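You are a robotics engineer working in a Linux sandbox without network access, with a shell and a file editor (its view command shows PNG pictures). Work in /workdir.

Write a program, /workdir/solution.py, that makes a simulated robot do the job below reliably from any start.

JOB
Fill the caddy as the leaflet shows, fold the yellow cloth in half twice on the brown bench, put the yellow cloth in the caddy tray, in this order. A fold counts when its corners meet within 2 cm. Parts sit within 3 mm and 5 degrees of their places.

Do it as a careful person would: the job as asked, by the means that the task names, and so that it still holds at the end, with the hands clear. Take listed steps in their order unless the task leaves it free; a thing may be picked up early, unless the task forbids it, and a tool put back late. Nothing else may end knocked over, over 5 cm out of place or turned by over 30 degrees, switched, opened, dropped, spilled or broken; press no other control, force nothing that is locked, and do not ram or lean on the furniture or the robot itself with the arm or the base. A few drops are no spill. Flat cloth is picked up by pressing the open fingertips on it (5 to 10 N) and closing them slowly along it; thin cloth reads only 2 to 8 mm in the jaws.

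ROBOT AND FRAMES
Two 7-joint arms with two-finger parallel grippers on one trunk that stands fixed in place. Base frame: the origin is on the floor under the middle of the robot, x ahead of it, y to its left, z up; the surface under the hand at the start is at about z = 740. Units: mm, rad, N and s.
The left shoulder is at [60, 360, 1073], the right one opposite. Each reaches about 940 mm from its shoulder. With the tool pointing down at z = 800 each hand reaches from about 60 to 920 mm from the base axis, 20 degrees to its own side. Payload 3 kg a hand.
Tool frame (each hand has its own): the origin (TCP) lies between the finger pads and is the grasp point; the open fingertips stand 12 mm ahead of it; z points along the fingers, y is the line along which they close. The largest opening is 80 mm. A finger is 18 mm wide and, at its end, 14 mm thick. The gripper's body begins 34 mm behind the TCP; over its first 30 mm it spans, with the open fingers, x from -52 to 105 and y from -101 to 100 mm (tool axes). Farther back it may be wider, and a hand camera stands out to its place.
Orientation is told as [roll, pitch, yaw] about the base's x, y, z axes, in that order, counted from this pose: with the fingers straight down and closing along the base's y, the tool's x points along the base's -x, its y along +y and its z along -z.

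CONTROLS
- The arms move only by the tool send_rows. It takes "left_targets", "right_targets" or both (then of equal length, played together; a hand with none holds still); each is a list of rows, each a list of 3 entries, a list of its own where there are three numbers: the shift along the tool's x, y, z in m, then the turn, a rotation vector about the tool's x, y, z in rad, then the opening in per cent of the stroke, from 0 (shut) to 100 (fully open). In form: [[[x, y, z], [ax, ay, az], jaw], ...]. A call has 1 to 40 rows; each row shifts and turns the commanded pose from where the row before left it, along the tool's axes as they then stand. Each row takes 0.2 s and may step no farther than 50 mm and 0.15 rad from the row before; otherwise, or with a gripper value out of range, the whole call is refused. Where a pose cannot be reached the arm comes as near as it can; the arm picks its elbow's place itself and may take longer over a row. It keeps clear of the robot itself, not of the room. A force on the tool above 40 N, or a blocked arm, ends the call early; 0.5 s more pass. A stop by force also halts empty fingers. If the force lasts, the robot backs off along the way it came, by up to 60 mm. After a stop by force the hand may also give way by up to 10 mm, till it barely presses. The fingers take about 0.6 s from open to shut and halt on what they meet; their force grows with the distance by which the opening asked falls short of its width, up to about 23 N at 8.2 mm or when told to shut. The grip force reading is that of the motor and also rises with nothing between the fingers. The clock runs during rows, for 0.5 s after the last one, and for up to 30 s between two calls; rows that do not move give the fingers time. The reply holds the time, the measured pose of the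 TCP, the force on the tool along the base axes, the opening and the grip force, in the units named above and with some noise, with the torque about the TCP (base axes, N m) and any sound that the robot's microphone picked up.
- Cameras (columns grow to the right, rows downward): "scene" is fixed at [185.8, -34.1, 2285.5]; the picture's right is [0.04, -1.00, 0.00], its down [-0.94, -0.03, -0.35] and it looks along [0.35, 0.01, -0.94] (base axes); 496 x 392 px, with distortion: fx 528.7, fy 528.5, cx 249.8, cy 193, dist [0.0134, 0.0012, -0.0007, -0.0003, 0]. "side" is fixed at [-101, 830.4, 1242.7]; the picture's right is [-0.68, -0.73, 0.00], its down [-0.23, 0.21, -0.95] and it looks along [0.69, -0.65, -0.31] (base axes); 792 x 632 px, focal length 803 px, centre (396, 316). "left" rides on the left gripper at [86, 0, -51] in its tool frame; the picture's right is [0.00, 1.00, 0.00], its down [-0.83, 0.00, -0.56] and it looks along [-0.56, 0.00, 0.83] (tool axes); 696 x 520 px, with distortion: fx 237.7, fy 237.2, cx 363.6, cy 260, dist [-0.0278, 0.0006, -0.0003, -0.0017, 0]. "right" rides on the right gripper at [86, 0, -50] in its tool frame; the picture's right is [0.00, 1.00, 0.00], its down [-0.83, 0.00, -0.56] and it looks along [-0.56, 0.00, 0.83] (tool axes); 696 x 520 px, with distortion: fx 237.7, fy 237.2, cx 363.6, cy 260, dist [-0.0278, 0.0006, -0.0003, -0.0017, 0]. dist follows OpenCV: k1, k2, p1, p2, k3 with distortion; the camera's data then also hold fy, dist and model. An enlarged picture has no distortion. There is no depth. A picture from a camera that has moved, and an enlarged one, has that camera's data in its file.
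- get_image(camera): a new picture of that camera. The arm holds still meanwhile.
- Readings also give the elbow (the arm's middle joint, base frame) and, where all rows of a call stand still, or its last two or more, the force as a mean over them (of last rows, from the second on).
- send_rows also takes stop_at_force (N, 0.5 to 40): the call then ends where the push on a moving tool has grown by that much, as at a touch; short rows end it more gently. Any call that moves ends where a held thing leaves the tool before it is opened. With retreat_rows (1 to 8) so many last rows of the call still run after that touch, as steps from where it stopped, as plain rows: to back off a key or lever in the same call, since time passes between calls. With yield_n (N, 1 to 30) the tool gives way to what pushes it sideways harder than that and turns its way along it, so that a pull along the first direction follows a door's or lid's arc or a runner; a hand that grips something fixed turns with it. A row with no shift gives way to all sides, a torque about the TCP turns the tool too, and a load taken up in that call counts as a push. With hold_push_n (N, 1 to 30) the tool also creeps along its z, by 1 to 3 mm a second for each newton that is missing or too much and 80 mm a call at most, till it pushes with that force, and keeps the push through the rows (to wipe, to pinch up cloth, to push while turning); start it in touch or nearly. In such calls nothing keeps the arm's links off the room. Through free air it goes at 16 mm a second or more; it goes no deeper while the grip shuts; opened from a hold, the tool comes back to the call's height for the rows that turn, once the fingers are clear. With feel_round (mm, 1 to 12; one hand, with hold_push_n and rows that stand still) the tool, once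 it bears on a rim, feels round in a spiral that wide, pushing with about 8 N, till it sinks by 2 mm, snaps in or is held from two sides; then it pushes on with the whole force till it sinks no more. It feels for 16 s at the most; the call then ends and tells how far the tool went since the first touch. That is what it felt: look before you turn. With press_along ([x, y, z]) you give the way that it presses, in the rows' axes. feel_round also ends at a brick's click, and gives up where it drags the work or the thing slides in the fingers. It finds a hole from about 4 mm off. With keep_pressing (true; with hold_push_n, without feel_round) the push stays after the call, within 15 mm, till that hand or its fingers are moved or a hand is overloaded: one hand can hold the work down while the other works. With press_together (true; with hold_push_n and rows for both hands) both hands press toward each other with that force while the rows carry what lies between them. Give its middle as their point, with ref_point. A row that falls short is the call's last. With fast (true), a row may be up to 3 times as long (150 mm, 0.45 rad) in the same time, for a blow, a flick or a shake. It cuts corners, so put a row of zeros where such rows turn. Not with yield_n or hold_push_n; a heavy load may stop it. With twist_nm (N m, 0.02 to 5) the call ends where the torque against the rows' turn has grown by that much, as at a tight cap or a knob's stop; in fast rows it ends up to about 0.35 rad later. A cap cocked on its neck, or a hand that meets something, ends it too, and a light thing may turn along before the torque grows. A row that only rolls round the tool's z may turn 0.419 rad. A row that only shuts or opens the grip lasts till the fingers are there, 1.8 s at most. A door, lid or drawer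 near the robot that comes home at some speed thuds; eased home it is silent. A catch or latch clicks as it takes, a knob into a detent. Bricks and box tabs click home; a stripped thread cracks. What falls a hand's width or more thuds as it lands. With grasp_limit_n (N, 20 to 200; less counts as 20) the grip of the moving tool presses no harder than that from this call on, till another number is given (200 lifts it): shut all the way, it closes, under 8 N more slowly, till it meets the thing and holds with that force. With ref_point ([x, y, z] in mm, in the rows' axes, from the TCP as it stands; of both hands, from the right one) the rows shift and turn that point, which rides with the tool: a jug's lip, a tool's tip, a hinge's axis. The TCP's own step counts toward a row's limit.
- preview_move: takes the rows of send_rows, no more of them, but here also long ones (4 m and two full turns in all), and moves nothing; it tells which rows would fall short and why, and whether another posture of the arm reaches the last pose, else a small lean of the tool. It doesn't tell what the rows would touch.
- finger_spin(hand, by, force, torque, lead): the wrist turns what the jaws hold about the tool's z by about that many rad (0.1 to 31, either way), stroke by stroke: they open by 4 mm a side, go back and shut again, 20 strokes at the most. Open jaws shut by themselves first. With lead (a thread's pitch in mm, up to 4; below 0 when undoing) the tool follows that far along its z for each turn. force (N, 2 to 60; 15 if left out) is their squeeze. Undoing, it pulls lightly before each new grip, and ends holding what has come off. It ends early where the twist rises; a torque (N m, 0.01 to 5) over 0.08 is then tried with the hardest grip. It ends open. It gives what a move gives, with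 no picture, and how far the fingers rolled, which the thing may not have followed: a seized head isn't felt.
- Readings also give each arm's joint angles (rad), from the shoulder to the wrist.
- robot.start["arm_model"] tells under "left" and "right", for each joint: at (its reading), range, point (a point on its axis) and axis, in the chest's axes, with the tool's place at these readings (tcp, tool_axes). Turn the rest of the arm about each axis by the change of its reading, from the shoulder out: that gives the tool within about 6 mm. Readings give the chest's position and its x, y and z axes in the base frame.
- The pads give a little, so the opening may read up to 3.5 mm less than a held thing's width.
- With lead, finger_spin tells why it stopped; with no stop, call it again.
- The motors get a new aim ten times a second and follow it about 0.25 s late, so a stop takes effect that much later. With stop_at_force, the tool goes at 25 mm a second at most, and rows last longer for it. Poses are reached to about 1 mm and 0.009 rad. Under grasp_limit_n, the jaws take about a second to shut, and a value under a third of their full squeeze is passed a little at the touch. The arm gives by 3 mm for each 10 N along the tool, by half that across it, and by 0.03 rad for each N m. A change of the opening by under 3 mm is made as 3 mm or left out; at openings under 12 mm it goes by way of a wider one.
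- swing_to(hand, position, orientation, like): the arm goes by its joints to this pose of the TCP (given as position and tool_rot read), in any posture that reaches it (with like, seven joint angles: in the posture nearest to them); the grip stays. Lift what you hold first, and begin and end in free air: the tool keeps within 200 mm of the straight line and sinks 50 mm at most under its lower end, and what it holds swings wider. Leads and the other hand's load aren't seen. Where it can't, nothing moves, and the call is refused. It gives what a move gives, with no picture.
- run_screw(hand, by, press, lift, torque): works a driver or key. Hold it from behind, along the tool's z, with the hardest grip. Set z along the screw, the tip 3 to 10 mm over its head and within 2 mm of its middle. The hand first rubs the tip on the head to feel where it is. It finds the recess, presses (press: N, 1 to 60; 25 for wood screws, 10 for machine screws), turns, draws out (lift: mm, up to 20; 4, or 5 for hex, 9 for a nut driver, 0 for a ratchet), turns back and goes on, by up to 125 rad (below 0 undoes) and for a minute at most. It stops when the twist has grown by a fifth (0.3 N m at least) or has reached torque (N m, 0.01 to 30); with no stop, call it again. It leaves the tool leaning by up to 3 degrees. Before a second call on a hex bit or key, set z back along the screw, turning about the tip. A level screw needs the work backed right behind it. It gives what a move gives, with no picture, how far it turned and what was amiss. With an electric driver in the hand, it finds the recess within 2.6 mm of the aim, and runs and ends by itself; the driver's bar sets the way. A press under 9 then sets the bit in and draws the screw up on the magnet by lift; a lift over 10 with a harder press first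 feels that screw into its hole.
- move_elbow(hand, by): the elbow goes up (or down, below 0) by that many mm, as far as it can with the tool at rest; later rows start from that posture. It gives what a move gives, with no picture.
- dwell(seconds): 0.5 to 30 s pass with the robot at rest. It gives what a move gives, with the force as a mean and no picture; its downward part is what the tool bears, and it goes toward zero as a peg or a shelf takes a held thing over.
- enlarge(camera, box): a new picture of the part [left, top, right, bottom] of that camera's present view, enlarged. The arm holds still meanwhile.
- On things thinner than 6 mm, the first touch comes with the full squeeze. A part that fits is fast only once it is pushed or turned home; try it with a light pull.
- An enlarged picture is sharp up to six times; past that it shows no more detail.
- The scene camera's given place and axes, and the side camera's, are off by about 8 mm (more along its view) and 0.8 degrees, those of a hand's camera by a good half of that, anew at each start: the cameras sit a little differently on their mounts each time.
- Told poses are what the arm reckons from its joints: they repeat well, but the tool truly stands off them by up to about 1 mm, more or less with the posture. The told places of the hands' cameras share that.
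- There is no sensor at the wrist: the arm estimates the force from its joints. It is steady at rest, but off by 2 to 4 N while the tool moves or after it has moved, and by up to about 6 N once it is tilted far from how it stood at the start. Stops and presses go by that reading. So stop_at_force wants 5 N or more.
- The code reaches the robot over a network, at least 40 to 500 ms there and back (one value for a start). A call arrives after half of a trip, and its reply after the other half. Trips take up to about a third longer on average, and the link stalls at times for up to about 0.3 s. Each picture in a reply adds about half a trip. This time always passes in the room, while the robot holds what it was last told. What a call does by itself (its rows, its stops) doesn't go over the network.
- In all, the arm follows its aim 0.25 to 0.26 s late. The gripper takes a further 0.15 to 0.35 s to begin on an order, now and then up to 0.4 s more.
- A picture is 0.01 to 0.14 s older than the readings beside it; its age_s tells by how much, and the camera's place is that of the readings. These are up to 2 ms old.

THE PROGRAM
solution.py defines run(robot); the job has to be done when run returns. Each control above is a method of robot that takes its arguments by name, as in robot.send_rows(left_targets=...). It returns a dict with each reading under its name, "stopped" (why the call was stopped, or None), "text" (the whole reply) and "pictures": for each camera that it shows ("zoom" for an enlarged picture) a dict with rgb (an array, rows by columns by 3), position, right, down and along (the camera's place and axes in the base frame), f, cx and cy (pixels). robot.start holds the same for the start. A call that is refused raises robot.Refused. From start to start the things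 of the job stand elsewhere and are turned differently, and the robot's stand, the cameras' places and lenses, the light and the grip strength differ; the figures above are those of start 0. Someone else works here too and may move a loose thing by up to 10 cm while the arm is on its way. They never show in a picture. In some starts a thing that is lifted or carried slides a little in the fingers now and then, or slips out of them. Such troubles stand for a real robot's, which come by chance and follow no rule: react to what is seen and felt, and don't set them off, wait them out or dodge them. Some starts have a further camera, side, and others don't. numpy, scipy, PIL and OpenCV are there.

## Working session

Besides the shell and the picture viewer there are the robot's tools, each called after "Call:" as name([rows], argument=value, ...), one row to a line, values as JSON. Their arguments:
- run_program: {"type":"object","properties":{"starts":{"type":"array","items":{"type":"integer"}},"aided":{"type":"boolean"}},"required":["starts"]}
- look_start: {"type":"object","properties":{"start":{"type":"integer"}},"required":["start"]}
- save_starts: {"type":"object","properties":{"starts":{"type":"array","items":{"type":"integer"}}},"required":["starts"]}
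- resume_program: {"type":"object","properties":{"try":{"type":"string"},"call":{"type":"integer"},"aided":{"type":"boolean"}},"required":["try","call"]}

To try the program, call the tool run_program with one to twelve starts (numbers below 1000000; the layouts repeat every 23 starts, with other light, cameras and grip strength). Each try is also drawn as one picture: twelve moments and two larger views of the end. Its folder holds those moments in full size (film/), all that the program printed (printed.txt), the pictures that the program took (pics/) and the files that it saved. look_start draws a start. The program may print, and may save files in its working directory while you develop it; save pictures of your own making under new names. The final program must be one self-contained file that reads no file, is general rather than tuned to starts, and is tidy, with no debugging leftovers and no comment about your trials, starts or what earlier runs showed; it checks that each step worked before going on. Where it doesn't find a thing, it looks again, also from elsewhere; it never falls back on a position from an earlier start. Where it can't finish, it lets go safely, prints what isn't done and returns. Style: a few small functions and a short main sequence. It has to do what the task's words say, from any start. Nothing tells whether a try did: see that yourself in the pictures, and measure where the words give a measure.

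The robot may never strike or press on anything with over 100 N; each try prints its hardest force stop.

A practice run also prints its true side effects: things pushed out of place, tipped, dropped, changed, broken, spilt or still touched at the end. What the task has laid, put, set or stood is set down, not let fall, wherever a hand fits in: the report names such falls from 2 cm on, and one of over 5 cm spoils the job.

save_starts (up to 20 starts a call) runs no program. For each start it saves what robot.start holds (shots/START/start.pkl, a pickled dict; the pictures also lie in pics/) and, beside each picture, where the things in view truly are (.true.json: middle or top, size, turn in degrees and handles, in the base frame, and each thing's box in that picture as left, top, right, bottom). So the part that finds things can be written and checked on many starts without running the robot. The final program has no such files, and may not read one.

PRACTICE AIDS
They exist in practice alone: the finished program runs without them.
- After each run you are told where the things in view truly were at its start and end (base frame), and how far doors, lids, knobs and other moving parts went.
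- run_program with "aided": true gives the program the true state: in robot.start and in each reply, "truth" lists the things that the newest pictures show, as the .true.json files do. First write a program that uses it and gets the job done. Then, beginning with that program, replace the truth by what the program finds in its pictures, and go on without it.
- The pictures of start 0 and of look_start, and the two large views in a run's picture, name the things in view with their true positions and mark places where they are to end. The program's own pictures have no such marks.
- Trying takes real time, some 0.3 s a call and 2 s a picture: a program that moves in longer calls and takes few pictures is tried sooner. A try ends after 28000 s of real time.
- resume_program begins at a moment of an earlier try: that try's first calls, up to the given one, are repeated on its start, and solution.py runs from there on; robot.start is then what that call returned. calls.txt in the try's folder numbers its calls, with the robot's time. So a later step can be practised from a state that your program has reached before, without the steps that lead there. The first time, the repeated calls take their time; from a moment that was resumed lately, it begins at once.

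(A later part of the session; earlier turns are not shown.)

```bash
cd /workdir && cat dev/fill.py
```

```text
# ---------------------------------------------------------------- what is where

class Scene:
    """The last seen places: the parts' feet, the caddy, and points on the cloth and the leaflet."""

    def __init__(self):
        self.feet, self.seated = {}, []
        self.caddy, self.caddy_axes = None, LEVEL
        self.heap = self.leaflet = np.zeros((0, 3))

    @property
    def cloth(self):
        return np.median(self.heap, axis=0) if len(self.heap) else self.work

    @property
    def work(self):
        """The middle of the free place beside the caddy."""
        return vec(self.caddy[0] - 45, max(0, self.caddy[1] + 340), BENCH)

    def hole(self, part):
        return self.caddy + self.caddy_axes @ part.hole

    def caddy_points(self):
        top = grid(np.linspace(-170, 170, 18), np.linspace(-125, 125, 14))
        return self.caddy + (top + 17 * UP * (top[:, :1] > -55)) @ self.caddy_axes.T

    def obstacles(self, without=None):
        """Balls (x, y, z, radius) that fill the standing parts and the clutter."""
        balls = [np.column_stack([foot + p.z[:, None] * UP, p.r]) for p, foot in self.feet.items() if p is not without]
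        return np.vstack(balls + [as_balls(self.heap, -6), as_balls(self.leaflet, -6)])

    def fixtures(self):
        """Balls that fill all but the cloth."""
        parts = [np.column_stack([foot + p.z[:, None] * UP, p.r]) for p, foot in self.feet.items()]
        return np.vstack(parts + [as_balls(self.caddy_points(), 0), as_balls(self.leaflet, 0)])


def as_balls(points, radius):
    return np.column_stack([points, np.full(len(points), radius)])


def yellow(view):
    red, blue = view.tint[..., 0], view.tint[..., 1]
    return ((blue + 0.5 * red < -0.14) & (-0.22 < red) & (red < 0.03 - 0.12 * blue)).astype(np.float32)


def find_clutter(views):
    """Points on the heaped cloth and on the leaning leaflet."""
    ground = grid(np.arange(530, 1100, 12), np.arange(-900, 900, 12)) + BENCH * UP
    heap, leaflet = [np.zeros((0, 3))], [np.zeros((0, 3))]
    for view in views:
        cloth = cv2.erode(yellow(view), np.ones((3, 3)))
        near = ground[norm((ground - view.eye)[:, :2]) < 420]
        heap += [near[sample(cloth, view.pixels(near + 25 * UP)) > 0.5] + h * UP for h in (20, 50)]
        white = cv2.erode((likeness(view, "white") > 0.3).astype(np.float32), np.ones((5, 5)))
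        sheet = ground[(sample(white, view.pixels(ground)) > 0.5) & (ground[:, 0] > 880) & (np.abs(ground[:, 1] - view.eye[1]) < 350)]
        if len(sheet) > 20:
            leaflet.append(sheet + 1.5 * (sheet[:, :1] - np.percentile(sheet[:, 0], 3)) * UP)
    return np.vstack(heap), np.vstack(leaflet)


def viewpoint(hand, target, yaw, height, back=0.0):
    """A reachable pose from which the hand's camera has the target in the open part of its picture."""
    axes = aim(yaw)
    position = at(target, height) - back * turn(yaw * UP)[:, 0]
    while spare_reach(hand, position, axes) < 25:
        position += 10 * unit(at(shoulder(hand) - position, 0))
    return position, axes, 80


def parked(hand):
    return vec(470, 540 * SIDE[hand], 1060), aim(), 80


def look_with_both(bot, poses):
    bot.both({h: [poses[h], poses[h]] for h in HANDS})
    return [bot.look(h) for h in HANDS]


def survey(bot, scene):
    """Finds the parts that are still loose, the caddy, and the clutter; looks from more places if need be."""
    loose = [p for p in PARTS if p not in scene.seated]
    views, found, caddy = [], {p: (None, -1.0) for p in loose}, (None, None, -1.0)
    for x, left, right, z in ((670, 380, -400, 1100), (600, 130, -200, 1130), (680, 560, -560, 1020), (720, 230, -170, 1000)):
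        new = look_with_both(bot, {"left": (vec(x, left, z), aim(), 80), "right": (vec(x, right, z), aim(), 80)})
        views += new
        found = {p: max(found[p], scan_for(p, new), key=lambda f: f[1]) for p in loose}
        if loose:
            caddy = max(caddy, scan_for_caddy(new, loose), key=lambda c: c[2])
        if len(views) > 2 and caddy[2] > SEEN and all(score > SEEN + 0.1 for _, score in found.values()):
            break
    log("survey", len(views), {p.name: (f[0].round(), round(f[1], 2)) for p, f in found.items()}, caddy[0], caddy[2])
    if caddy[2] < SEEN:
        raise Trouble("the caddy was not found")
    scene.caddy, scene.caddy_axes = caddy[:2]
    scene.feet = {p: at(scene.hole(p), SEAT) for p in scene.seated}
    scene.feet.update({p: foot for p, (foot, score) in found.items() if score > SEEN})
    scene.heap, scene.leaflet = find_clutter(views)
    return views


def align_caddy(scene, holes):
    """Fits the caddy's pose to measured holes {part: centre}."""
    seen, model = vec(*holes.values()), vec(*[p.hole for p in holes])
    if len(holes) > 1:
        a, b = model - model.mean(0), seen - seen.mean(0)
        scene.caddy_axes = turn(np.arctan2(np.cross(a, b)[:, 2].sum(), (a * b).sum()) * UP)
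    scene.caddy = seen.mean(0) - scene.caddy_axes @ model.mean(0)


def calibrate_cameras(bot, scene, views):
    """Views the parts and the holes from several sides and corrects the hand cameras' told places."""
    targets = {"left": np.median(list(scene.feet.values()), axis=0), "right": np.mean([scene.hole(p) for p in PARTS], 0)}
    for turned, height, back in ((1.0, 0, 30), (0.0, -30, 0), (-1.1, 0, 30)):
        views = views + look_with_both(bot, {
            h: viewpoint(h, targets[h], turned * SIDE[h], height + (975 if h == "left" else 930), back - 40 * (h == "right")) for h in HANDS})
    bot.mount, where = calibrate(views, {**scene.feet, **{HOLE[p]: scene.hole(p) for p in PARTS}})
    scene.feet = {p: where[p] for p in scene.feet}
    align_caddy(scene, {p: where[HOLE[p]] for p in PARTS})
    log("mount", bot.mount, scene.caddy, scene.caddy_axes[1, 0], {p.name: f.round(1) for p, f in scene.feet.items()})


# ---------------------------------------------------------------- choosing grips

# Boxes round the gripper's body, its camera and the wrist, in tool axes with y mirrored.
HULL = vec(((-52, 0, -110), (40, 103, -34)), ((40, 0, -110), (105, 26, -38)), ((100, 0, -115), (130, 26, -66)), ((-56, 0, -270), (56, 56, -100)))
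TILTS = np.radians([0, 8, 15, 22, 28, 33, 37, 41, -12, -24, -34, -42])


def clearance(position, axes, boxes, balls):
    q = (balls[:, :3] - position) @ axes
    q[:, 1] = np.abs(q[:, 1])
    return (norm(np.maximum(np.maximum(boxes[:, :1] - q, q - boxes[:, 1:]), 0)) - balls[:, 3]).min(initial=100)


def best_yaw(hand, scene, part, foot, tilt, opening):
    """The yaw with the most room for holding the part at this foot and tilt, and its merit (about mm of room)."""
    position = foot + part.hold * UP
    balls, caddy = scene.obstacles(part), as_balls(scene.caddy_points(), 0)
    balls, caddy = (b[norm(b[:, :3] - position) < 260] for b in (balls, caddy))
    y = opening / 2
    fingers = vec(((-10, 0, -14), (10, y + 15, 12)), ((-12, 0, -34), (12, y + 40, -10)))
    best = 0.0, -100.0
    for off in np.radians(np.arange(-90, 191, 10)):
        yaw = bearing(hand, position) - SIDE[hand] * off
        axes = aim(yaw, tilt)
        reach = spare_reach(hand, position, axes)
        if reach < 0 or abs(yaw + 0.9 * SIDE[hand]) > 3.0:
            continue
        camera = position + axes @ vec(105, 0, -38)
        room = min(clearance(position, axes, np.vstack([HULL, fingers]), balls), clearance(position, axes, HULL, caddy),
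                   camera[2] - BENCH + 4 if camera[0] > 480 else 100, 30)
        merit = min(room, 9 + 0.25 * room) - 2.5 * abs(off) - 0.3 * max(0, 20 - reach) - 8 * abs(tilt) * abs(np.sin(off))
        best = max(best, (yaw, merit), key=lambda b: b[1])
    return best


def plan_carry(hand, scene, part, goal):
    """(merit, hand, tilt, yaw at the part, yaw at the goal) for carrying the part upright to the goal."""
    plans = [(-100.0, hand, 0, 0, 0)]
    for tilt in TILTS:
        there, merit = best_yaw(hand, scene, part, goal, tilt, part.width + 12)
        if merit > plans[0][0]:
            here, merit_here = best_yaw(hand, scene, part, scene.feet[part], tilt, part.opening)
            plans.append((min(merit, merit_here) + 0.1 * max(merit, merit_here) - 7 * abs(tilt - 0.15), hand, tilt, here, there))
    return max(plans, key=lambda p: p[0])


def relay_spots(scene, part):
    """Free places on the bench that both hands reach, the best first."""
    spots = grid(np.arange(575, 760, 20), np.arange(-240, 260, 20)) + BENCH * UP
    things = np.vstack([scene.obstacles(part)[:, :3], scene.caddy_points()])
    room = norm((spots[:, None] - things)[..., :2]).min(1) - part.radius
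    far = np.maximum(*[norm((spots - shoulder(h))[:, :2]) for h in HANDS])
    merit = np.minimum(room, 90) - 0.6 * np.maximum(far - 740, 0) - 0.02 * far - 1000 * (room < 25)
    return spots[np.argsort(-merit)[:13:4]]


def plan_step(scene, part):
    """The next carry for a part: into its hole, or to where the other hand can take it on."""
    seat = at(scene.hole(part), SEAT)
    direct = max((plan_carry(h, scene, part, seat) for h in HANDS), key=lambda p: p[0])
    if direct[0] > 5:
        return direct, seat
    relay = max(((plan_carry(h, scene, part, spot), spot) for spot in relay_spots(scene, part) for h in HANDS), key=lambda p: p[0][0])
    plan, goal = (direct, seat) if direct[0] > 0 and (direct[0] > relay[0][0] - 3 or norm(relay[1] - scene.feet[part]) < 90) else relay
    if plan[0] < -15:
        raise Trouble(f"the {part.name} cannot be reached")
    return plan, goal


# ---------------------------------------------------------------- filling the caddy

CARRY = BENCH + 148


def other(hand):
    return HANDS[hand == "left"]


def go(bot, hand, *path):
    """Moves one hand along a path while the other one stays out of the way."""
    paths = {hand: path}
    if norm(bot.pos(other(hand)) - parked(other(hand))[0]) > 20:
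        paths[other(hand)] = [parked(other(hand))]
    stopped = bot.both(paths)
    if stopped or norm(bot.pos(hand) - path[-1][0]) > 8:
        raise Trouble(f"the {hand} hand did not get there: {stopped}")


def refresh(scene, view):
    """Follows the loose parts that this view shows in a new place."""
    for part, foot in list(scene.feet.items()):
        if part not in scene.seated and view.shows(view.pixels(part.box(foot, margin=0))).mean() > 0.6:
            found, score = search(part, view, foot, 9, 3)
            if score < SEEN:
                found, score = search(part, view, foot, 120, 5)
                if score > SEEN + 0.1:
                    log("MOVED", part.name, foot, found, score)
                    scene.feet[part] = search(part, view, found, 6)[0]


def spot(bot, scene, part, hand, closely):
    """Measures a standing part from where the hand is; None if it is no longer at its place."""
    view, foot = bot.look(hand), scene.feet[part]
    refresh(scene, view)
    found, score = search(part, view, foot, 12)
    log("spot", part.name, found, round(score, 2))
    if score < SEEN - 0.1 * closely or scene.feet[part] is not foot:
        if scene.feet[part] is foot:
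            del scene.feet[part]
        return None
    scene.feet[part] = refine(part, view, found)
    return scene.feet[part]


def rise(bot, hand, z=BENCH + 190):
    if bot.pos(hand)[2] < z - 5:
        bot.move(hand, (at(bot.pos(hand), z), None, None))


def pick(bot, scene, part, hand, axes):
    """Grips a standing part, looking at it on the way down. Returns whether it is in the fingers."""
    planned = scene.feet[part]
    high = BENCH + 170 - 60 * min(axes[2, 0], 0)
    go(bot, hand, (at(bot.pos(hand), max(bot.pos(hand)[2], high)), None, None), *[(at(planned, high), axes, part.opening)] * 2)
    for z in (BENCH + part.hold + 28, BENCH + part.hold, None):
        foot = spot(bot, scene, part, hand, z is None)
        if foot is None or norm(foot - planned) > 14:
            return False
        if z is None:
            break
        go(bot, hand, (at(foot, bot.pos(hand)[2]), axes, None), (at(foot, z + 5), axes, None), (at(foot, z), axes, None))
    bot.settle(hand, foot + part.hold * UP, axes, 1.5)
    bot.grip(hand, 0)
    log("gripped", bot.gap(hand), bot.pos(hand) - foot, bot.force(hand), tr(bot, part))
    return abs(bot.gap(hand) - part.width + 1) < 4


def in_tool(bot, hand, foot, axes):
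    return bot.rot(hand).T @ (foot - bot.pos(hand)), bot.rot(hand).T @ axes


def in_base(bot, hand, held):
    return bot.pos(hand) + bot.rot(hand) @ held[0], bot.rot(hand) @ held[1]


def tool_pose(held, foot, axes):
    """The tool's pose that stands the held part upright at foot, with about the given axes."""
    axes = turn(np.cross(axes @ held[1][:, 2], UP)) @ axes
    return foot - axes @ held[0], axes, None


def follow_slide(bot, hand, part, held, view, also):
    """Measures how the part now sits in the fingers, in an enlarged view that includes the points also."""
    foot, axes = in_base(bot, hand, held)
    slides = -np.arange(-6, 36, 1.5)[:, None] * axes[:, 2]
    best = None, None, -1.0
    for pitch in np.radians([0, -3, 3, -7, 7, -12, 12]):
        turned = axes @ turn([0, pitch, 0])
        place = foot + part.hold * (axes - turned)[:, 2]
        scores = part.scores(view, place, slides, turned) - 0.5 * abs(pitch)
        best = max(best, (place + slides[scores.argmax()], turned, scores.max()), key=lambda b: b[2])
    close = bot.look(hand, np.vstack([part.box(*best[:2], 4), also]))
    new = fit_pose(part, close, *best[:2], vec(2, 0.6, 4, 0.006, 0.02))
    log("slide", round(best[2], 2), axes.T @ (best[0] - foot), "->", axes.T @ (new[0] - foot), np.degrees(axes.T @ new[1][:, 2])[:2], new[0], tr(bot, part))
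    return in_tool(bot, hand, *new), close


def find_hole(scene, part, view):
    """Updates the caddy's place from a view above the part's hole."""
    free, shifts = [p for p in PARTS if p not in scene.seated], square(12, 1.5)
    scores = sum(np.maximum(HOLE[p].scores(view, scene.hole(p), shifts), 0) for p in free)
    if scores.max() < 0.1 * len(free) + 0.05:
        scene.caddy = None
        raise Trouble("the caddy is no longer at its place")
    return free, scene.caddy + shifts[scores.argmax()]


def lower(bot, hand, held, foot, axes, above):
    """Lowers the held part toward foot till it touches; returns how far above foot it stopped."""
    near = tool_pose(held, at(foot, above), axes)
    bot.move(hand, near, step=14)
    bot.settle(hand, *near[:2], 0.3)
    log("near", bot.pos(hand) - near[0])
    bot.move(hand, tool_pose(held, foot - 3 * UP, axes), step=5, stop_at_force=6)
    return in_base(bot, hand, held)[0][2] - foot[2]


def insert(bot, scene, part, hand, held, axes):
    """Lowers the held part into its hole; if it meets the rim, lifts it, looks and tries a little to one side."""
    for nudge in ((0, 0), (0, 0), (1.3, 0), (-1.3, 0), (0, 1.2), (0, -1.2), (2.6, 0), (-2.6, 0)):
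        go(bot, hand, *[tool_pose(held, scene.hole(part) + (42 + k) * UP, axes) for k in (2, 0)])
        view = bot.look(hand)
        free, middle = find_hole(scene, part, view)
        held, close = follow_slide(bot, hand, part, held, view, scene.hole(part) + (part.bore + 6) * circle(8))
        middle, scene.caddy_axes = fit_caddy([view, close], free, middle, scene.caddy_axes)
        log("caddy", middle, middle - scene.caddy)
        scene.caddy = at(middle, BLOCK)
        seat = at(scene.hole(part), SEAT) + turn(yaw_of(hand, axes) * UP) @ at(nudge, 0)
        short = lower(bot, hand, held, seat, axes, BLOCK + 12)
        log("INSERT", part.name, nudge, round(short, 1), bot.force(hand), tr(bot, part))
        if short < 5:
            return at(scene.hole(part), SEAT)
        rise(bot, hand, bot.pos(hand)[2] + 25)
    raise Trouble(f"the {part.name} does not go into its hole")


def stand(bot, part, hand, held, foot, axes):
    """Stands the held part on the bench."""
    for _ in range(3):
        go(bot, hand, *[tool_pose(held, foot + (42 + k) * UP, axes) for k in (2, 0)])
        held, _ = follow_slide(bot, hand, part, held, bot.look(hand), bot.pos(hand))
        short = lower(bot, hand, held, foot, axes, BENCH + 14)
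        log("stand", round(short, 1), tr(bot, part))
        if short < 5:
            break
    return foot


def carry(bot, scene, part, plan, goal):
    """Takes a part to the goal: its hole, or a place on the bench."""
    _, hand, tilt, here, there = plan
    log("PLAN", part.name, np.round(plan[0], 1), hand, np.degrees(plan[2:]).round(), goal)
    if pick(bot, scene, part, hand, aim(here, tilt)):
        foot, upright = scene.feet.pop(part), turn(here * UP)
        view = bot.look(hand, part.box(foot))
        new = fit_pose(part, view, foot, upright, vec(3, 3, 0.7, 0.012, 0.008))
        log("A", upright.T @ (new[0] - foot), np.degrees(upright.T @ new[1][:, 2])[:2], new[0], tr(bot, part))
        held, axes = in_tool(bot, hand, *new), aim(there, tilt)
        go(bot, hand, (at(bot.pos(hand), CARRY + part.hold), None, None), tool_pose(held, at(goal, CARRY), axes))
        if goal[2] == SEAT:
            scene.feet[part] = insert(bot, scene, part, hand, held, axes)
            scene.seated.append(part)
        else:
            scene.feet[part] = stand(bot, part, hand, held, goal, axes)
    bot.grip(hand, max(bot.jaw[hand], part.width + 12))
    rise(bot, hand)
    log("left", tr(bot, part))


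def fill_caddy(bot, scene):
    calibrate_cameras(bot, scene, survey(bot, scene))
    for part in PARTS:
        for _ in range(6):
            if part not in scene.feet or scene.caddy is None:
                survey(bot, scene)
            if part in scene.feet:
                try:
                    carry(bot, scene, part, *plan_step(scene, part))
                except Trouble as trouble:
                    log("TROUBLE", trouble, bot.gap("left"), bot.gap("right"), tr(bot, part))
                    bot.call("dwell", seconds=2)
                    log("TROUBLE", tr(bot, part))
                    for hand in HANDS:
                        bot.grip(hand, 80)
                        rise(bot, hand)
                    survey(bot, scene)
            if part in scene.seated or part not in scene.feet:
                break
```

```bash
cd /workdir && cat dev/items.py dev/dbg.py dev/quick.py dev/c6.py dev/e3.py dev/b.sh dev/t6.py dev/t4.py dev/lv.py
```

```text
# ---------------------------------------------------------------- the parts and the caddy

# Mean and spread of each colour, as View.tint gives it.
COLOURS = {
    "amber": ((0.26, -0.35, -0.80), (0.13, 0.19, 0.33)), "cream": ((-0.09, 0.04, 0.15), (0.05, 0.06, 0.28)),
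    "black": ((-0.13, 0.16, -0.90), (0.08, 0.09, 0.50)), "bristle": ((-0.07, -0.03, 0.20), (0.04, 0.06, 0.25)),
    "metal": ((-0.16, 0.16, 0.05), (0.06, 0.08, 0.32)), "red": ((0.75, -0.05, -0.65), (0.25, 0.12, 0.35)),
    "orange": ((0.33, -0.52, -0.30), (0.14, 0.24, 0.38)), "green": ((-0.38, 0.03, -0.45), (0.13, 0.09, 0.45)),
    "blue": ((-0.47, 0.60, -0.35), (0.17, 0.20, 0.45)), "white": ((-0.16, 0.15, 0.38), (0.06, 0.07, 0.22)),
}
BLOCK = BENCH + 28
SEAT = BENCH + 8


def likeness(view, colour):
    """A map of how much each pixel looks like the colour."""
    if colour not in view.maps:
        mean, spread = COLOURS[colour]
        view.maps[colour] = (np.exp(-(((view.tint - mean) / spread) ** 2).sum(2) / 3) * view.open).astype(np.float32)
    return view.maps[colour]


def round_the_axis(z, r, ways):
    """Points (or directions) with the given heights and radii, each in all the level ways."""
    return (z[:, None, None] * UP + r[:, None, None] * ways).reshape(-1, 3)


def across_rings(points, eye):
    """The outward way across the pictures of circles round the z axis."""
    way = unit(np.cross(np.cross(UP, points), points - eye))
    return way * np.sign((way[:, :2] * points[:, :2]).sum(1))[:, None]


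class Part:
    """A solid of revolution. outline lists (height, radius, colour of the piece that ends there) from the foot up."""

    brighter = False

    def __init__(self, name, hole, hold, outline):
        self.name, self.hole, self.bore, self.hold = name, vec(*hole[:2], 0), hole[2], hold
        self.corners = vec((0, 0), *[o[:2] for o in outline])
        colours = np.array([o[2] for o in outline])
        steps = np.diff(self.corners, axis=0)
        self.faces = unit(steps[:, ::-1] * [-1, 1])
        self.banded = colours[1:] != colours[:-1]
        counts = np.ceil(norm(steps) / 8).astype(int) * (norm(steps) > 2)
        piece = np.repeat(np.arange(len(steps)), counts)
        share = np.concatenate([(np.arange(n) + 0.5) / max(n, 1) for n in counts])
        self.z, self.r = (self.corners[piece] + share[:, None] * steps[piece]).T
        self.nz, self.nr = self.faces[piece].T
        self.points, self.normals = round_the_axis(self.z, self.r, circle(14)), round_the_axis(self.nz, self.nr, circle(14))
        self.areas = np.repeat(self.r * norm(steps)[piece] / counts[piece], 14)
        self.colours = np.repeat(colours[piece], 14)
        self.height, self.radius = self.corners.max(0)
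        self.width = 2 * self.r[np.abs(self.z - hold) < 11].max()
        self.opening = min(80, self.width + 24)

    def scores(self, view, foot, shifts, axes=LEVEL):
        """How well the picture's colours agree with the part at each shift from foot."""
        points, normals = foot + self.points @ axes.T, self.normals @ axes.T
        facing = (normals * unit(view.eye - points)).sum(1)
        weight = self.areas * facing * (facing > 0.3) * (points[:, 2] > BLOCK * (foot[2] == SEAT))
        total, shares = np.zeros(len(shifts)), 1e-9
        for colour in set(self.colours[weight > 0]):
            alike, mine = likeness(view, colour), self.colours == colour
            inside, rim = mine & (weight > 0), mine & (np.abs(facing) < 0.25) & (self.areas > 12)
            share = np.sqrt(weight[inside].sum())
            total += sample(alike, view.pixels(shifts[:, None] + points[inside])) @ weight[inside] / share
            if rim.any():
                total -= share * sample(alike, view.pixels(shifts[:, None] + points[rim] + 4 * normals[rim])).mean(1)
            shares += share
        return total / shares

    def contour(self, eye):
        """Points on the flanks, rims and colour borders that show from eye, and the ways across them (own axes)."""
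        cos = (self.r - self.nz * (eye[2] - self.z) / (self.nr + 1e-9)) / (norm(eye[:2]) + 1e-9)
        on = np.abs(cos) < 0.9
        angle = np.arctan2(eye[1], eye[0]) + np.arccos(cos[on])[:, None] * [-1, 1]
        ways = np.stack([np.cos(angle), np.sin(angle), 0 * angle], -1)
        rims = round_the_axis(*self.corners[1:-1].T, circle(32))
        below, above = ((round_the_axis(*f.T, circle(32)) * unit(eye - rims)).sum(1) for f in (self.faces[:-1], self.faces[1:]))
        bend = self.faces[1:, 0] * self.faces[:-1, 1] - self.faces[1:, 1] * self.faces[:-1, 0]
        rims = rims[(below * above < 0) & np.repeat(bend > 0.4, 32) | (np.minimum(below, above) > 0.3) & np.repeat(self.banded, 32)]
        return (np.vstack([round_the_axis(self.z[on], self.r[on], ways), rims]),
                np.vstack([round_the_axis(self.nz[on], self.nr[on], ways), across_rings(rims, eye)]))

    def box(self, foot, axes=LEVEL, margin=8):
        return foot + np.vstack([(self.radius + margin) * circle(8) + z * UP for z in (-margin, self.height + margin)]) @ axes.T


class Hole:
    """The rim of a part's hole; it is looked for and measured like a part."""

    brighter = True

    def __init__(self, radius):
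        self.radius = radius

    def scores(self, view, centre, shifts):
        inner, outer = (view.pixels(centre + shifts[:, None] + (self.radius + d) * circle(20)) for d in (-2.2, 2.2))
        step = (sample(view.tint[..., 2], outer) - sample(view.tint[..., 2], inner)) * view.shows(outer) * view.shows(inner)
        return np.clip(step / 0.3, -1, 1).mean(1) - 0.3

    def contour(self, eye):
        return self.radius * circle(48), across_rings(self.radius * circle(48), eye)


# In the leaflet's order: the hole's place from the caddy's middle with its radius, the height to grip at, the outline.
PARTS = [
    Part("oil bottle", (-78, 40, 20.45), 96, [
        (0, 19.7, "amber"), (23.2, 20.4, "amber"), (60.3, 20.4, "cream"), (65.4, 19.8, "amber"), (83.5, 10, "amber"),
        (83.6, 12.1, "black"), (100, 11.8, "black"), (100, 0, "black")]),
    Part("wax brush", (-76, -40, 10.45), 96, [
        (0, 9.8, "red"), (31, 9.9, "red"), (58.5, 7.9, "red"), (74.5, 9.8, "red"), (74.6, 10.4, "metal"), (92.3, 10.4, "metal"),
        (108, 11.5, "bristle"), (118.3, 9.2, "bristle"), (121, 0, "bristle")]),
    Part("touch-up pen", (-76.2, -103, 8.4), 92, [
        (0, 7.9, "orange"), (28.9, 8.3, "orange"), (70.4, 8.4, "cream"), (78.7, 8.6, "orange"), (111.6, 8.5, "orange"),
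        (111.6, 0, "orange")]),
    Part("wax tin", (-135.8, 85, 27.45), 36, [
        (0, 26.3, "metal"), (3.7, 27.2, "metal"), (31.6, 27, "green"), (42.6, 27.5, "metal"), (43, 24.1, "metal"), (43, 0, "green")]),
    Part("filler stick", (-138.9, -5, 14.5), 60, [
        (0, 13.9, "blue"), (21.1, 14.4, "blue"), (46.3, 14.6, "cream"), (77.3, 14.5, "blue"), (77.3, 0, "blue")]),
    Part("graphite puffer", (-139.1, -84.8, 12.5), 66, [
        (0, 11.8, "black"), (23.1, 12.3, "black"), (55.3, 12.5, "metal"), (62.3, 11.7, "black"), (68.3, 7.2, "black"),
        (76.5, 7.1, "white"), (79, 3.8, "white"), (96, 2, "white"), (96, 0, "white")]),
]
HOLE = {part: Hole(part.bore) for part in PARTS}
SEEN = 0.25


def fit(residuals, start):
    return least_squares(residuals, start, loss="soft_l1", f_scale=0.2).x


def search(thing, view, place, span, step=2.0):
    """The best place for a standing part or a hole within span of place, and its score."""
    shifts = square(span, step)
    scores = thing.scores(view, place, shifts)
    return place + shifts[scores.argmax()], scores.max()


def sight(thing, view, place, reach, axes=LEVEL):
    """The thing's own edge points that the view shows, and the planes in which it shows them."""
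    points, across = thing.contour((view.eye - place) @ axes)
    found, planes = view.edges(place + points @ axes.T, across @ axes.T, reach, thing.brighter)
    return points[found], planes


def refine(thing, view, place):
    """Fits a standing part or a hole to the edges near its place."""
    for reach in (2.5, 1.2, 0.7):
        points, planes = sight(thing, view, place, reach)
        place = place + at(fit(lambda d: np.r_[view.miss(place + at(d, 0) + points, planes), 0.1 * d], np.zeros(2)), 0)
    return place


def fit_pose(part, view, foot, axes, spread):
    """Fits a part's foot and axes to its edges. spread: how far they may shift (mm) and turn (rad) along their axes."""
    def pose(x):
        turned = axes @ turn(at(x[3:] * spread[3:], 0))
        return foot + axes @ (x[:3] * spread[:3]) + part.hold * (axes - turned)[:, 2], turned

    def residuals(x):
        place, turned = pose(x)
        return np.r_[view.miss(place + points @ turned.T, planes), 0.25 * x]

    x = np.zeros(5)
    for reach in (3, 2, 1.2, 0.7):
        points, planes = sight(part, view, pose(x)[0], reach, pose(x)[1])
        x = fit(residuals, x)
    return pose(x)


def fit_caddy(views, free, middle, axes):
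    """Fits the caddy's middle and axes to the rims of its free holes."""
    def residuals(x):
        turned = turn(x[3] / 100 * UP) @ axes
        misses = [view.miss(middle + x[:3] + turned @ p.hole + points, planes) for view, p, points, planes in rims]
        return np.concatenate(misses + [x * [0.05, 0.05, 0.5, 0.5]])

    x = np.zeros(4)
    for reach in (2.5, 1.2, 0.6):
        rims = [(view, p, *sight(HOLE[p], view, middle + x[:3] + turn(x[3] / 100 * UP) @ axes @ p.hole, reach)) for view in views for p in free]
        x = fit(residuals, x)
    return middle + x[:3], turn(x[3] / 100 * UP) @ axes


def scan_for(part, views):
    """Searches the whole bench for a standing part; returns its foot and the score."""
    best = None, -1.0
    for view in views:
        for tile in grid(np.arange(580, 1000, 100), np.arange(-800, 900, 100)) + BENCH * UP:
            if norm((tile - view.eye)[:2]) < 560 and view.shows(view.pixels(tile + square(50, 50))).any():
                best = max(best, search(part, view, tile, 50, 5 if part.radius < 15 else 8.3), key=lambda b: b[1])
    return best


def scan_for_caddy(views, free):
    """Searches for the pattern of the free holes; returns the caddy's middle, its axes and the score."""
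    xs, ys = np.arange(400, 1100, 2.0), np.arange(-1000, 500, 2.0)
    best = None, None, -1.0
    for view in views:
        px = view.pixels(grid(xs, ys).reshape(len(xs), -1, 3) + BLOCK * UP)
        light, shown = sample(view.tint[..., 2], px), view.shows(px)
        rims = {}
        for part in free:
            rims[part] = 0
            for c in circle(16)[:, :2]:
                inner, outer = (np.rint(-c * (part.bore + d) / 2).astype(int) for d in (-3.5, 3.5))
                step = (np.roll(light, outer, (0, 1)) - np.roll(light, inner, (0, 1))) * np.roll(shown, outer, (0, 1))
                rims[part] = rims[part] + np.clip(step / 0.3, -1, 1) * np.roll(shown, inner, (0, 1)) / 16
        for yaw in np.radians(np.arange(-40, 41, 2)):
            axes = turn(yaw * UP)
            total = sum(np.roll(rims[p], np.rint(-axes @ p.hole / 2).astype(int)[:2], (0, 1)) for p in free) / len(free)
            i, j = np.unravel_index(total.argmax(), total.shape)
            best = max(best, (vec(xs[i], ys[j], BLOCK), axes, total[i, j] - 0.3 - 0.02 * abs(yaw)), key=lambda b: b[2])
    return best


def calibrate(views, places):
    """Solves for both hand cameras' mounts and for the places of the things that their views show."""
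    sightings = []
    for view in views:
        for thing, place in places.items():
            if norm(place - view.eye) < 480:
                found, score = search(thing, view, place, 22)
                if score > SEEN:
                    sightings.append((view, thing, *sight(thing, view, refine(thing, view, found), 0.7)))
    things, spread = list(places), vec(4, 4, 4, 0.007, 0.007, 0.007)

    def unpack(x):
        return ({h: x[6 * k:6 * k + 6] * spread for k, h in enumerate(HANDS)},
                {t: places[t] + at(x[12 + 2 * k:], 0) for k, t in enumerate(things)})

    def residuals(x):
        mounts, where = unpack(x)
        for view in views:
            view.remount(mounts[view.hand])
        misses = [view.miss(where[thing] + points, planes) for view, thing, points, planes in sightings]
        return np.concatenate(misses + [x[:12], x[12:] / 20])

    mounts, where = unpack(fit(residuals, np.zeros(12 + 2 * len(things))))
    for view in views:
        view.remount(mounts[view.hand])
    return mounts, where


# ---- dev only
import pickle, traceback, time
LOG = []
VIEWS = []
BOT = [None]
np.set_printoptions(suppress=True, linewidth=200, precision=2)


def log(*a):
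    LOG.append(f"[{BOT[0].state['time_s']:.0f} c{BOT[0].calls}] " + " ".join(str(x) for x in a).replace("array", "").replace("np.float64", "").replace("np.float32", ""))
    open("log.txt", "w").write("\n".join(LOG) + "\n")


def truth(bot, key):
    for t in bot.state.get("truth") or []:
        if t["name"].endswith(key):
            return t


def tr(bot, part):
    t = truth(bot, part.name.split()[-1])
    return t and f"TRUE {t['centre']} tilt {t['tilt']} z {t['foot_top_z']}"


def trc(bot):
    t = truth(bot, "cloth")
    return t and f"TRUE {[[int(x) for x in c] for c in t['own_corners']]} open {t['lies_open']} top {t['top_z']}"


_call, _look, _init = Bot.call, Bot.look, Bot.__init__


def call_(self, name, **args):
    r = _call(self, name, **args)
    self.calls += 1
    if r.get("stopped") and "as much as was asked" not in r["stopped"]:
        log("STOPPED", r["stopped"][:200])
    return r


def look_(self, *a, **k):
    v = _look(self, *a, **k)
    pic = dict(v.picture)
    pic["rgb"] = cv2.imencode(".png", pic["rgb"])[1]
    VIEWS.append(dict(pic=pic, hand=v.hand, tool=v.tool, mount=self.mount.get(v.hand), truth=self.state.get("truth"), call=self.calls, t=self.state["time_s"]))
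    return v


def init_(self, robot):
    self.calls = 0
    BOT[0] = self
    _init(self, robot)


Bot.call, Bot.look, Bot.__init__ = call_, look_, init_
_run = run


def run(robot):
    t0 = time.time()
    try:
        _run(robot)
    except Exception:
        log(traceback.format_exc())
        print(traceback.format_exc()[-60:])
    log("real", round(time.time() - t0))
    pickle.dump(VIEWS, open("views.pkl", "wb"))


# ---- dev only: throw the parts off the bench
def quick_clear(bot, scene):
    calibrate_cameras(bot, scene, survey(bot, scene))
    y0 = max(0, scene.caddy[1] + 325)
    for part, foot in sorted(scene.feet.items(), key=lambda f: -f[0].height):
        if foot[1] > y0 + 420:
            continue
        hand = "left"
        for tilt in (0.15, 0.3, 0.45, 0.6, 0.7):
            axes = aim(bearing(hand, foot), tilt)
            if spare_reach(hand, foot + part.hold * UP, axes) > 5:
                break
        bot.both({"left": [(at(foot, 920), axes, 80)], "right": [parked("right")]}, step=140, spin=0.4, fast=True)
        bot.move(hand, (foot + part.hold * UP, axes, 80))
        bot.grip(hand, 0)
        bot.move(hand, (at(foot, 980), None, None), (vec(400, 560, 980), aim(), None), step=140, spin=0.4, fast=True)
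        bot.grip(hand, 80)
    scene.feet = {p: at(scene.hole(p), SEAT) for p in PARTS}
    scene.seated = list(PARTS)


def corners(bot):
    return vec(*truth(bot, "cloth")["own_corners"])


STEPS = 7


def run(robot):
    bot = Bot(robot)
    scene = Scene()
    quick_clear(bot, scene)
    log("CLEARED", len(scene.leaflet), scene.leaflet.min(0, initial=9999), scene.cloth)
    fold_cloth(bot, scene)
    log("FOLDED", trc(bot))


def run(robot):
    bot, scene = Bot(robot), Scene()
    fill_caddy(bot, scene)
    bot.look("right")
cd /workdir; f=""; for n in "$@"; do f="$f dev/$n.py"; done; cat $f > solution.py && python -c "import solution" && wc -l solution.py
# montage of the SEEN views of runs, with the grips that followed
from t4 import *
import re
ims=[]; cols=int(sys.argv[2]) if len(sys.argv)>2 else 7
for r in sorted(glob.glob(f'/workdir/runs/{sys.argv[1]}')):
    name=os.path.basename(r); V={v['call']:v for v in load(name)}
    lines=open(r+'/log.txt').read().split('\n'); row=[]; last=None
    seen=[i for i,l in enumerate(lines) if ' SEEN ' in l]
    for i,j in zip(seen,seen[1:]+[len(lines)]):
        c=int(re.search(r' c(\d+)\]',lines[i]).group(1)); v=V[c]; t=cloth_truth(v); part='\n'.join(lines[i:j])
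        if 'pinched' not in part and j!=len(lines): continue
        view=mkview(v); o=Outline(view,vec(700,view.eye[1],0))
        g=re.findall(r'AT (.*)',part); pairs=[]
        if g:
            n=[float(x) for x in re.findall(r'-?\d+\.?\d*',g[-1])]
            pairs=[(vec(*n[k:k+2],0)-33*vec(*n[k+2:k+4],0),vec(*n[k:k+2],0)+33*vec(*n[k+2:k+4],0)) for k in range(0,len(n),4)]
        p=re.search(r'pinched \[(.*?)\]',part); s=re.search(r'stretched (\d+)',part)
        im=draw(view,t,f"{name[9:]} c{c} {o.area/SIZE**2:.2f}",pairs,o)
        cv2.putText(im,(p.group(1) if p else '')+(' s'+s.group(1) if s else '')+(' one' if 'shake' in part else '')+(' T!' if 'TROUBLE' in part else ''),(5,410),0,.85,(255,255,255),2)
        row.append(im)
    ims+=row+[0*row[0]]*(-len(row)%cols if len(sys.argv)>3 else 0)
mont(ims,'/workdir/dev/m.png',cols,1900//max(cols,7))
from tops import *
import time
def draw(view,t,title,pairs=(),o=None,marks=()):
    x0,y0=np.round((o.middle if o else t['centre'])[:2])
    g=grid(np.arange(x0+210,x0-210,-1.),np.arange(y0+210,y0-210,-1.)).reshape(420,420,3)+741*UP
    im=sample(view.rgb,view.pixels(g))[...,::-1].copy()
    P=lambda q:(int(y0+210-q[1]),int(x0+210-q[0]))
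    if t:
        for k,c in enumerate(t['own_corners']):
            cv2.circle(im,P(view.on_level(view.pixels(np.array([c])),741)[0]),7,(0,0,255) if c[2]<746 else (255,0,0),2)
    if o:
        for p,f in o.tips(): cv2.circle(im,P(p),2+int(3*f),(0,0,0),-1)
    for k,p in enumerate(pairs): cv2.line(im,P(p[-2]),P(p[-1]),(0,120,0) if k==0 else (255,255,255),3 if k==0 else 1)
    for m in marks: cv2.circle(im,P(m),6,(0,120,0),-1)
    cv2.putText(im,title,(5,24),0,.85,(0,0,255),2)
    return im
if __name__=='__main__':
    ims=[]
    for r,v in tops('00[89]_*')[:48]:
        view=mkview(v); t=cloth_truth(v); t0=time.time()
        o=Outline(view,vec(*t['centre'])); pairs=opening_grips(o,[])
        ims.append(draw(view,t,f"{r[9:]} c{v['call']} {o.area/SIZE**2:.2f} {pairs[0][0] if pairs else 0:.2f}",pairs[:2],o))
    print(time.time()-t0); mont(ims,'/workdir/dev/m.png',8,240)
import pickle,sys,cv2,numpy as np
sys.path.insert(0,'/workdir/dev')
from mont import mont
def load(run):
    V=pickle.load(open(f'/workdir/runs/{run}/views.pkl','rb'))
    for v in V: v['pic']['rgb']=cv2.imdecode(v['pic']['rgb'],1)
    return V
if __name__=='__main__':
    ims=[]
    for a in sys.argv[3:]:
        run,cs=a.split(':'); V={v['call']:v for v in load(run)}
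        for c in (cs.split(',') if cs!='all' else V):
            im=V[int(c)]['pic']['rgb'][...,::-1].copy(); cv2.putText(im,f"{run.split('_')[1]} c{c}",(5,22),0,.8,(0,0,255),2); ims.append(im)
    mont(ims,'/workdir/dev/m.png',int(sys.argv[1]),int(sys.argv[2]))
```

View /workdir/start0/pics/000_scene.png

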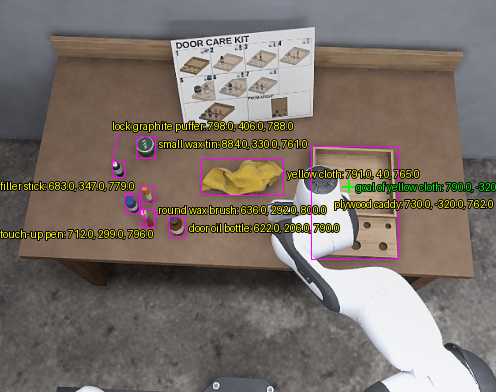

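```bash
cd /workdir && ls runs | tail -30 && cat dev/tops.py dev/mont.py && cat runs/013_start1/log.txt | cut -c1-260
```

```text
006_start3
006_start7
007_start0
007_start1
007_start18
007_start3
007_start7
007_start9
008_start0
008_start1
008_start10
008_start3
009_start0
009_start1
009_start10
009_start19
009_start3
009_start9
010_start9
011_start9
012_start9
013_start0
013_start1
013_start10
013_start18
013_start19
013_start3
013_start6
013_start9
014_start0
import sys,glob,os; sys.path.insert(0,'/workdir/dev')
from lv import *
for f in ('core','items','fill','cloth'): exec(open(f'/workdir/dev/{f}.py').read())
np.set_printoptions(suppress=True,precision=1,linewidth=200)
log=lambda *a:None
def mkview(v): return View(v['pic'],v['mount'],v['hand'],v['tool'])
def cloth_truth(v):
    t=[x for x in v['truth'] or [] if 'cloth' in x['name']]
    return t[0] if t else None
def tops(pattern):
    out=[]; last=None
    for r in sorted(glob.glob(f'/workdir/runs/{pattern}')):
        for v in load(os.path.basename(r)):
            t=cloth_truth(v)
            if v['hand']=='left' and abs(v['tool'][0][2]-1080)<5 and v['tool'][2]>70 and t and t['own_corners']!=last:
                out.append((os.path.basename(r),v)); last=t['own_corners']
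    return out
import sys, cv2, numpy as np
def mont(files,out,cols=3,w=640):
    ims=[cv2.imread(f) if isinstance(f,str) else f for f in files]
    ims=[cv2.resize(i,(w,int(i.shape[0]*w/i.shape[1])),interpolation=cv2.INTER_CUBIC if w>i.shape[1] else cv2.INTER_AREA) for i in ims]
    rows=[]
    for k in range(0,len(ims),cols):
        r=ims[k:k+cols]; h=max(i.shape[0] for i in r)
        r=[np.pad(i,((0,h-i.shape[0]),(0,0),(0,0))) for i in r]
        r+= [np.zeros((h,w,3),np.uint8)]*(cols-len(r))
        rows.append(np.hstack(r))
    cv2.imwrite(out,np.vstack(rows))
if __name__=='__main__':
    mont(sys.argv[4:],sys.argv[1],int(sys.argv[2]),int(sys.argv[3]))
[7 c6] survey 4 {'oil bottle': (([588., 333., 740.]), (0.48)), 'wax brush': (([845., 410., 740.]), (0.56)), 'touch-up pen': (([730., 315., 740.]), (0.65)), 'wax tin': (([780., 641., 740.]), (0.57)), 'filler stick': (([935., 460., 740.]), (0.53)), 'graphite puf
[17 c15] mount {'left': ([-0.47,  4.26, -4.56, -0.  ,  0.  , -0.01]), 'right': ([ 2.49, -2.19,  1.07, -0.01,  0.  ,  0.  ])} [ 730.83 -170.98  768.  ] 0.0014931954424280806 {'oil bottle': ([584.4, 334.8, 740. ]), 'wax brush': ([851.4, 415.8, 740. ]), 'touch-up
[64 c40] CLEARED 959 [ 890.   -744.    677.36] [746. 228. 775.]
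[67 c43] SEEN 0.25 True TRUE [[691, 232, 741], [744, 120, 741], [753, 212, 796], [803, 356, 741]] open 0.25 top 801.0
[67 c43] oblong [139.06 178.65 106.44 136.69] 1.342
[67 c43] grips {'left': (([795., 325.]), 16), 'right': (([737., 172.]), -14)} -17 {'left': (0.1500000000000007), 'right': (0.35000000000000087)}
[67 c43] grips {'left': (([813., 308.]), -57), 'right': (([739., 163.]), 3)} -28 {'left': (0.10000000000000064), 'right': (0.35000000000000087)}
[67 c43] grips {'left': (([801., 325.]), 5), 'right': (([717., 161.]), -55)} 18 {'left': (0.1500000000000007), 'right': (0.35000000000000087)}
[72 c45] still 0.96758974
[82 c47] pinched [5.6, 8.1] [(-10.7), (-8.5)] TRUE [[694, 234, 741], [736, 140, 741], [762, 201, 789], [807, 345, 763]] open 0.22 top 789.0
[93 c50] stretched 304 [2.5, 4.2] TRUE [[564, 82, 929], [574, 13, 1038], [609, 147, 948], [568, 351, 1082]] open 0.16 top 1098.0
[107 c57] SEEN 0.44 True TRUE [[690, 77, 742], [811, 28, 741], [733, 164, 741], [830, 351, 741]] open 0.37 top 794.0
[107 c57] oblong [294.29 189.9  313.12  57.92] 1.142
[107 c57] grips {'left': (([843., 318.]), -27), 'right': (([734.,  90.]), 3)} 3 {'left': (-0.14999999999999958), 'right': (0.20000000000000073)}
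[112 c59] still 0.9519927
[119 c61] pinched [2.5, 2.5] [(-10.6), (-9.6)] TRUE [[719, 80, 741], [809, 29, 741], [732, 172, 741], [841, 348, 741]] open 0.32 top 791.0
[126 c64] stretched 278 [2.5, 2.5] TRUE [[560, 12, 1051], [555, 21, 821], [580, 319, 818], [566, 325, 1046]] open 0.08 top 1091.0
[141 c71] SEEN 0.93 True TRUE [[798, 14, 747], [568, 0, 754], [551, 313, 741], [785, 324, 745]] open 0.87 top 754.0
[141 c71] oblong [319.36 268.26 314.12 277.17] 1.011
[141 c71] fold {'left': (0.1500000000000007), 'right': (0.1500000000000007)} -69.93881396002166 3.1163462892394316 292.46019581916505 (([704.67, 307.48, 742.  ]), ([720.57,  15.45, 742.  ]))
[145 c73] still 1.0
[157 c75] pinched [7.6, 2.5] [(-10.6), (-10.3)] TRUE [[778, 13, 745], [591, 2, 752], [575, 318, 741], [768, 319, 745]] open 0.77 top 763.0
[162 c77] hang [2.5, 2.5] TRUE [[618, -38, 758], [601, -44, 761], [476, 246, 756], [490, 250, 753]] open 0.11 top 914.0
[167 c78] SHORT {'left': (([656.8, 316.3, 782. ]), ([677.28, 326.24, 766.15])), 'right': (([778.3,  49.6, 784.8]), ([801.55,  59.75, 766.15]))} w 18 (row 18: the arm is stretched; short by 3.0 mm and 0.0 rad)
left joints allow a turn about the tool's z of: [3.316, -4.014]
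right joints allow a turn about the tool's z of: [3.665, -2.094]
chest position: [0.1, -0.1, 1073.1]
chest axes: [[1.0, 0.0, -0.0001], [0.0, 1.0, 0.0], [0.0001, 0.0, 1.0]]
[167 c78] TROUBLE a hand did not get there: None [2.5, 2.5] TRUE [[679, -14, 741], [672, -13, 752], [534, 270, 743], [535, 269, 741]] open 0.47 top 790.0
[186 c85] SEEN 0.24 True TRUE [[636, 116, 741], [687, 123, 741], [699, 197, 763], [726, 227, 741]] open 0.23 top 794.0
[186 c85] oblong [140.68 174.6  158.02  89.95] 1.216
[186 c85] oblong [ 85.39 207.16  36.92 211.95] 1.793
[186 c85] grips {'left': (([828., 158.]), -48), 'right': (([675., 135.]), -78)} 18 {'left': (-0.19999999999999962), 'right': (0.1500000000000007)}
[192 c86] SHORT {'left': (([798.5, 158. , 913.6]), ([826.55, 156.18, 883.55])), 'right': (([638. ,  36. , 920.7]), ([673.19, 134.15, 883.21]))} et the other arm; short by 28.0 mm and 0.017 rad)
left joints allow a turn about the tool's z of: [2.269, -1.047]
right joints allow a turn about the tool's z of: [0.524, -1.745]
chest position: [-0.1, -0.2, 1073.1]
chest axes: [[1.0, 0.0001, 0.0001], [-0.0001, 1.0, 0.0001], [-0.0001, -0.0001, 1.0]]
[192 c86] TROUBLE a hand did not get there: None [51.8, 51.8] TRUE [[636, 116, 741], [687, 123, 741], [699, 197, 763], [726, 227, 741]] open 0.23 top 794.0
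[196 c89] SEEN 0.24 True TRUE [[636, 116, 741], [687, 123, 741], [699, 197, 763], [726, 227, 741]] open 0.23 top 794.0
[196 c89] oblong [ 88.44 202.85  38.38 211.23] 1.747
[196 c89] grips {'left': (([829., 157.]), -48), 'right': (([674., 136.]), -78)} 18 {'left': (-0.19999999999999962), 'right': (0.1500000000000007)}
[201 c90] SHORT {'left': (([799.3, 157.3, 914. ]), ([826.81, 155.24, 883.55])), 'right': (([636.9,  38.1, 921.1]), ([672.06, 135.79, 883.21]))} ould meet the other arm; short by 28.0 mm and 0.017 rad)
left joints allow a turn about the tool's z of: [2.269, -0.524]
right joints allow a turn about the tool's z of: [0.524, -1.571]
chest position: [-0.1, -0.1, 1073.1]
chest axes: [[1.0, 0.0001, 0.0001], [-0.0001, 1.0, 0.0], [-0.0001, 0.0, 1.0]]
[201 c90] TROUBLE a hand did not get there: None [51.8, 51.8] TRUE [[636, 116, 741], [687, 123, 741], [699, 197, 763], [726, 227, 741]] open 0.23 top 794.0
[205 c93] SEEN 0.24 True TRUE [[636, 116, 741], [687, 123, 741], [699, 197, 763], [726, 227, 741]] open 0.23 top 794.0
[205 c93] oblong [ 89.19 203.14  38.35 210.79] 1.737
[205 c93] grips {'left': (([829., 158.]), -48), 'right': (([671., 141.]), -78)} 18 {'left': (-0.19999999999999962), 'right': (0.1500000000000007)}
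[209 c94] SHORT {'left': (([800.4, 156.9, 915.2]), ([826.94, 155.96, 883.55])), 'right': (([635.6,  41.3, 919.4]), ([669.48, 140.55, 883.21]))} would meet the other arm; short by 28.0 mm and 0.017 rad)
left joints allow a turn about the tool's z of: [2.269, -0.524]
right joints allow a turn about the tool's z of: [2.094, -1.571]
chest position: [-0.0, 0.0, 1073.1]
chest axes: [[1.0, 0.0001, 0.0], [-0.0001, 1.0, -0.0001], [0.0, 0.0001, 1.0]]
[209 c94] TROUBLE a hand did not get there: None [51.8, 51.8] TRUE [[636, 116, 741], [687, 123, 741], [699, 197, 763], [726, 227, 741]] open 0.23 top 794.0
[214 c97] SEEN 0.24 True TRUE [[636, 116, 741], [687, 123, 741], [699, 197, 763], [726, 227, 741]] open 0.23 top 794.0
[214 c97] oblong [ 79.64 211.25  38.63 211.37] 1.838
[214 c97] shake out
[217 c99] still 0.9996338
[228 c101] pinched [6.2, 79.8] [(-5.8)] TRUE [[619, 116, 741], [669, 116, 740], [678, 189, 768], [704, 224, 741]] open 0.23 top 777.0
[240 c105] Traceback (most recent call last):
  File "solution.py", line 1381, in run
    _run(robot)
    ~~~~^^^^^^^
  File "solution.py", line 1316, in run
    fold_cloth(bot, scene)
    ~~~~~~~~~~^^^^^^^^^^^^
  File "solution.py", line 1280, in fold_cloth
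    raise Trouble("the cloth is not folded")
<run_path>.Trouble: the cloth is not folded

[240 c105] real 593
```

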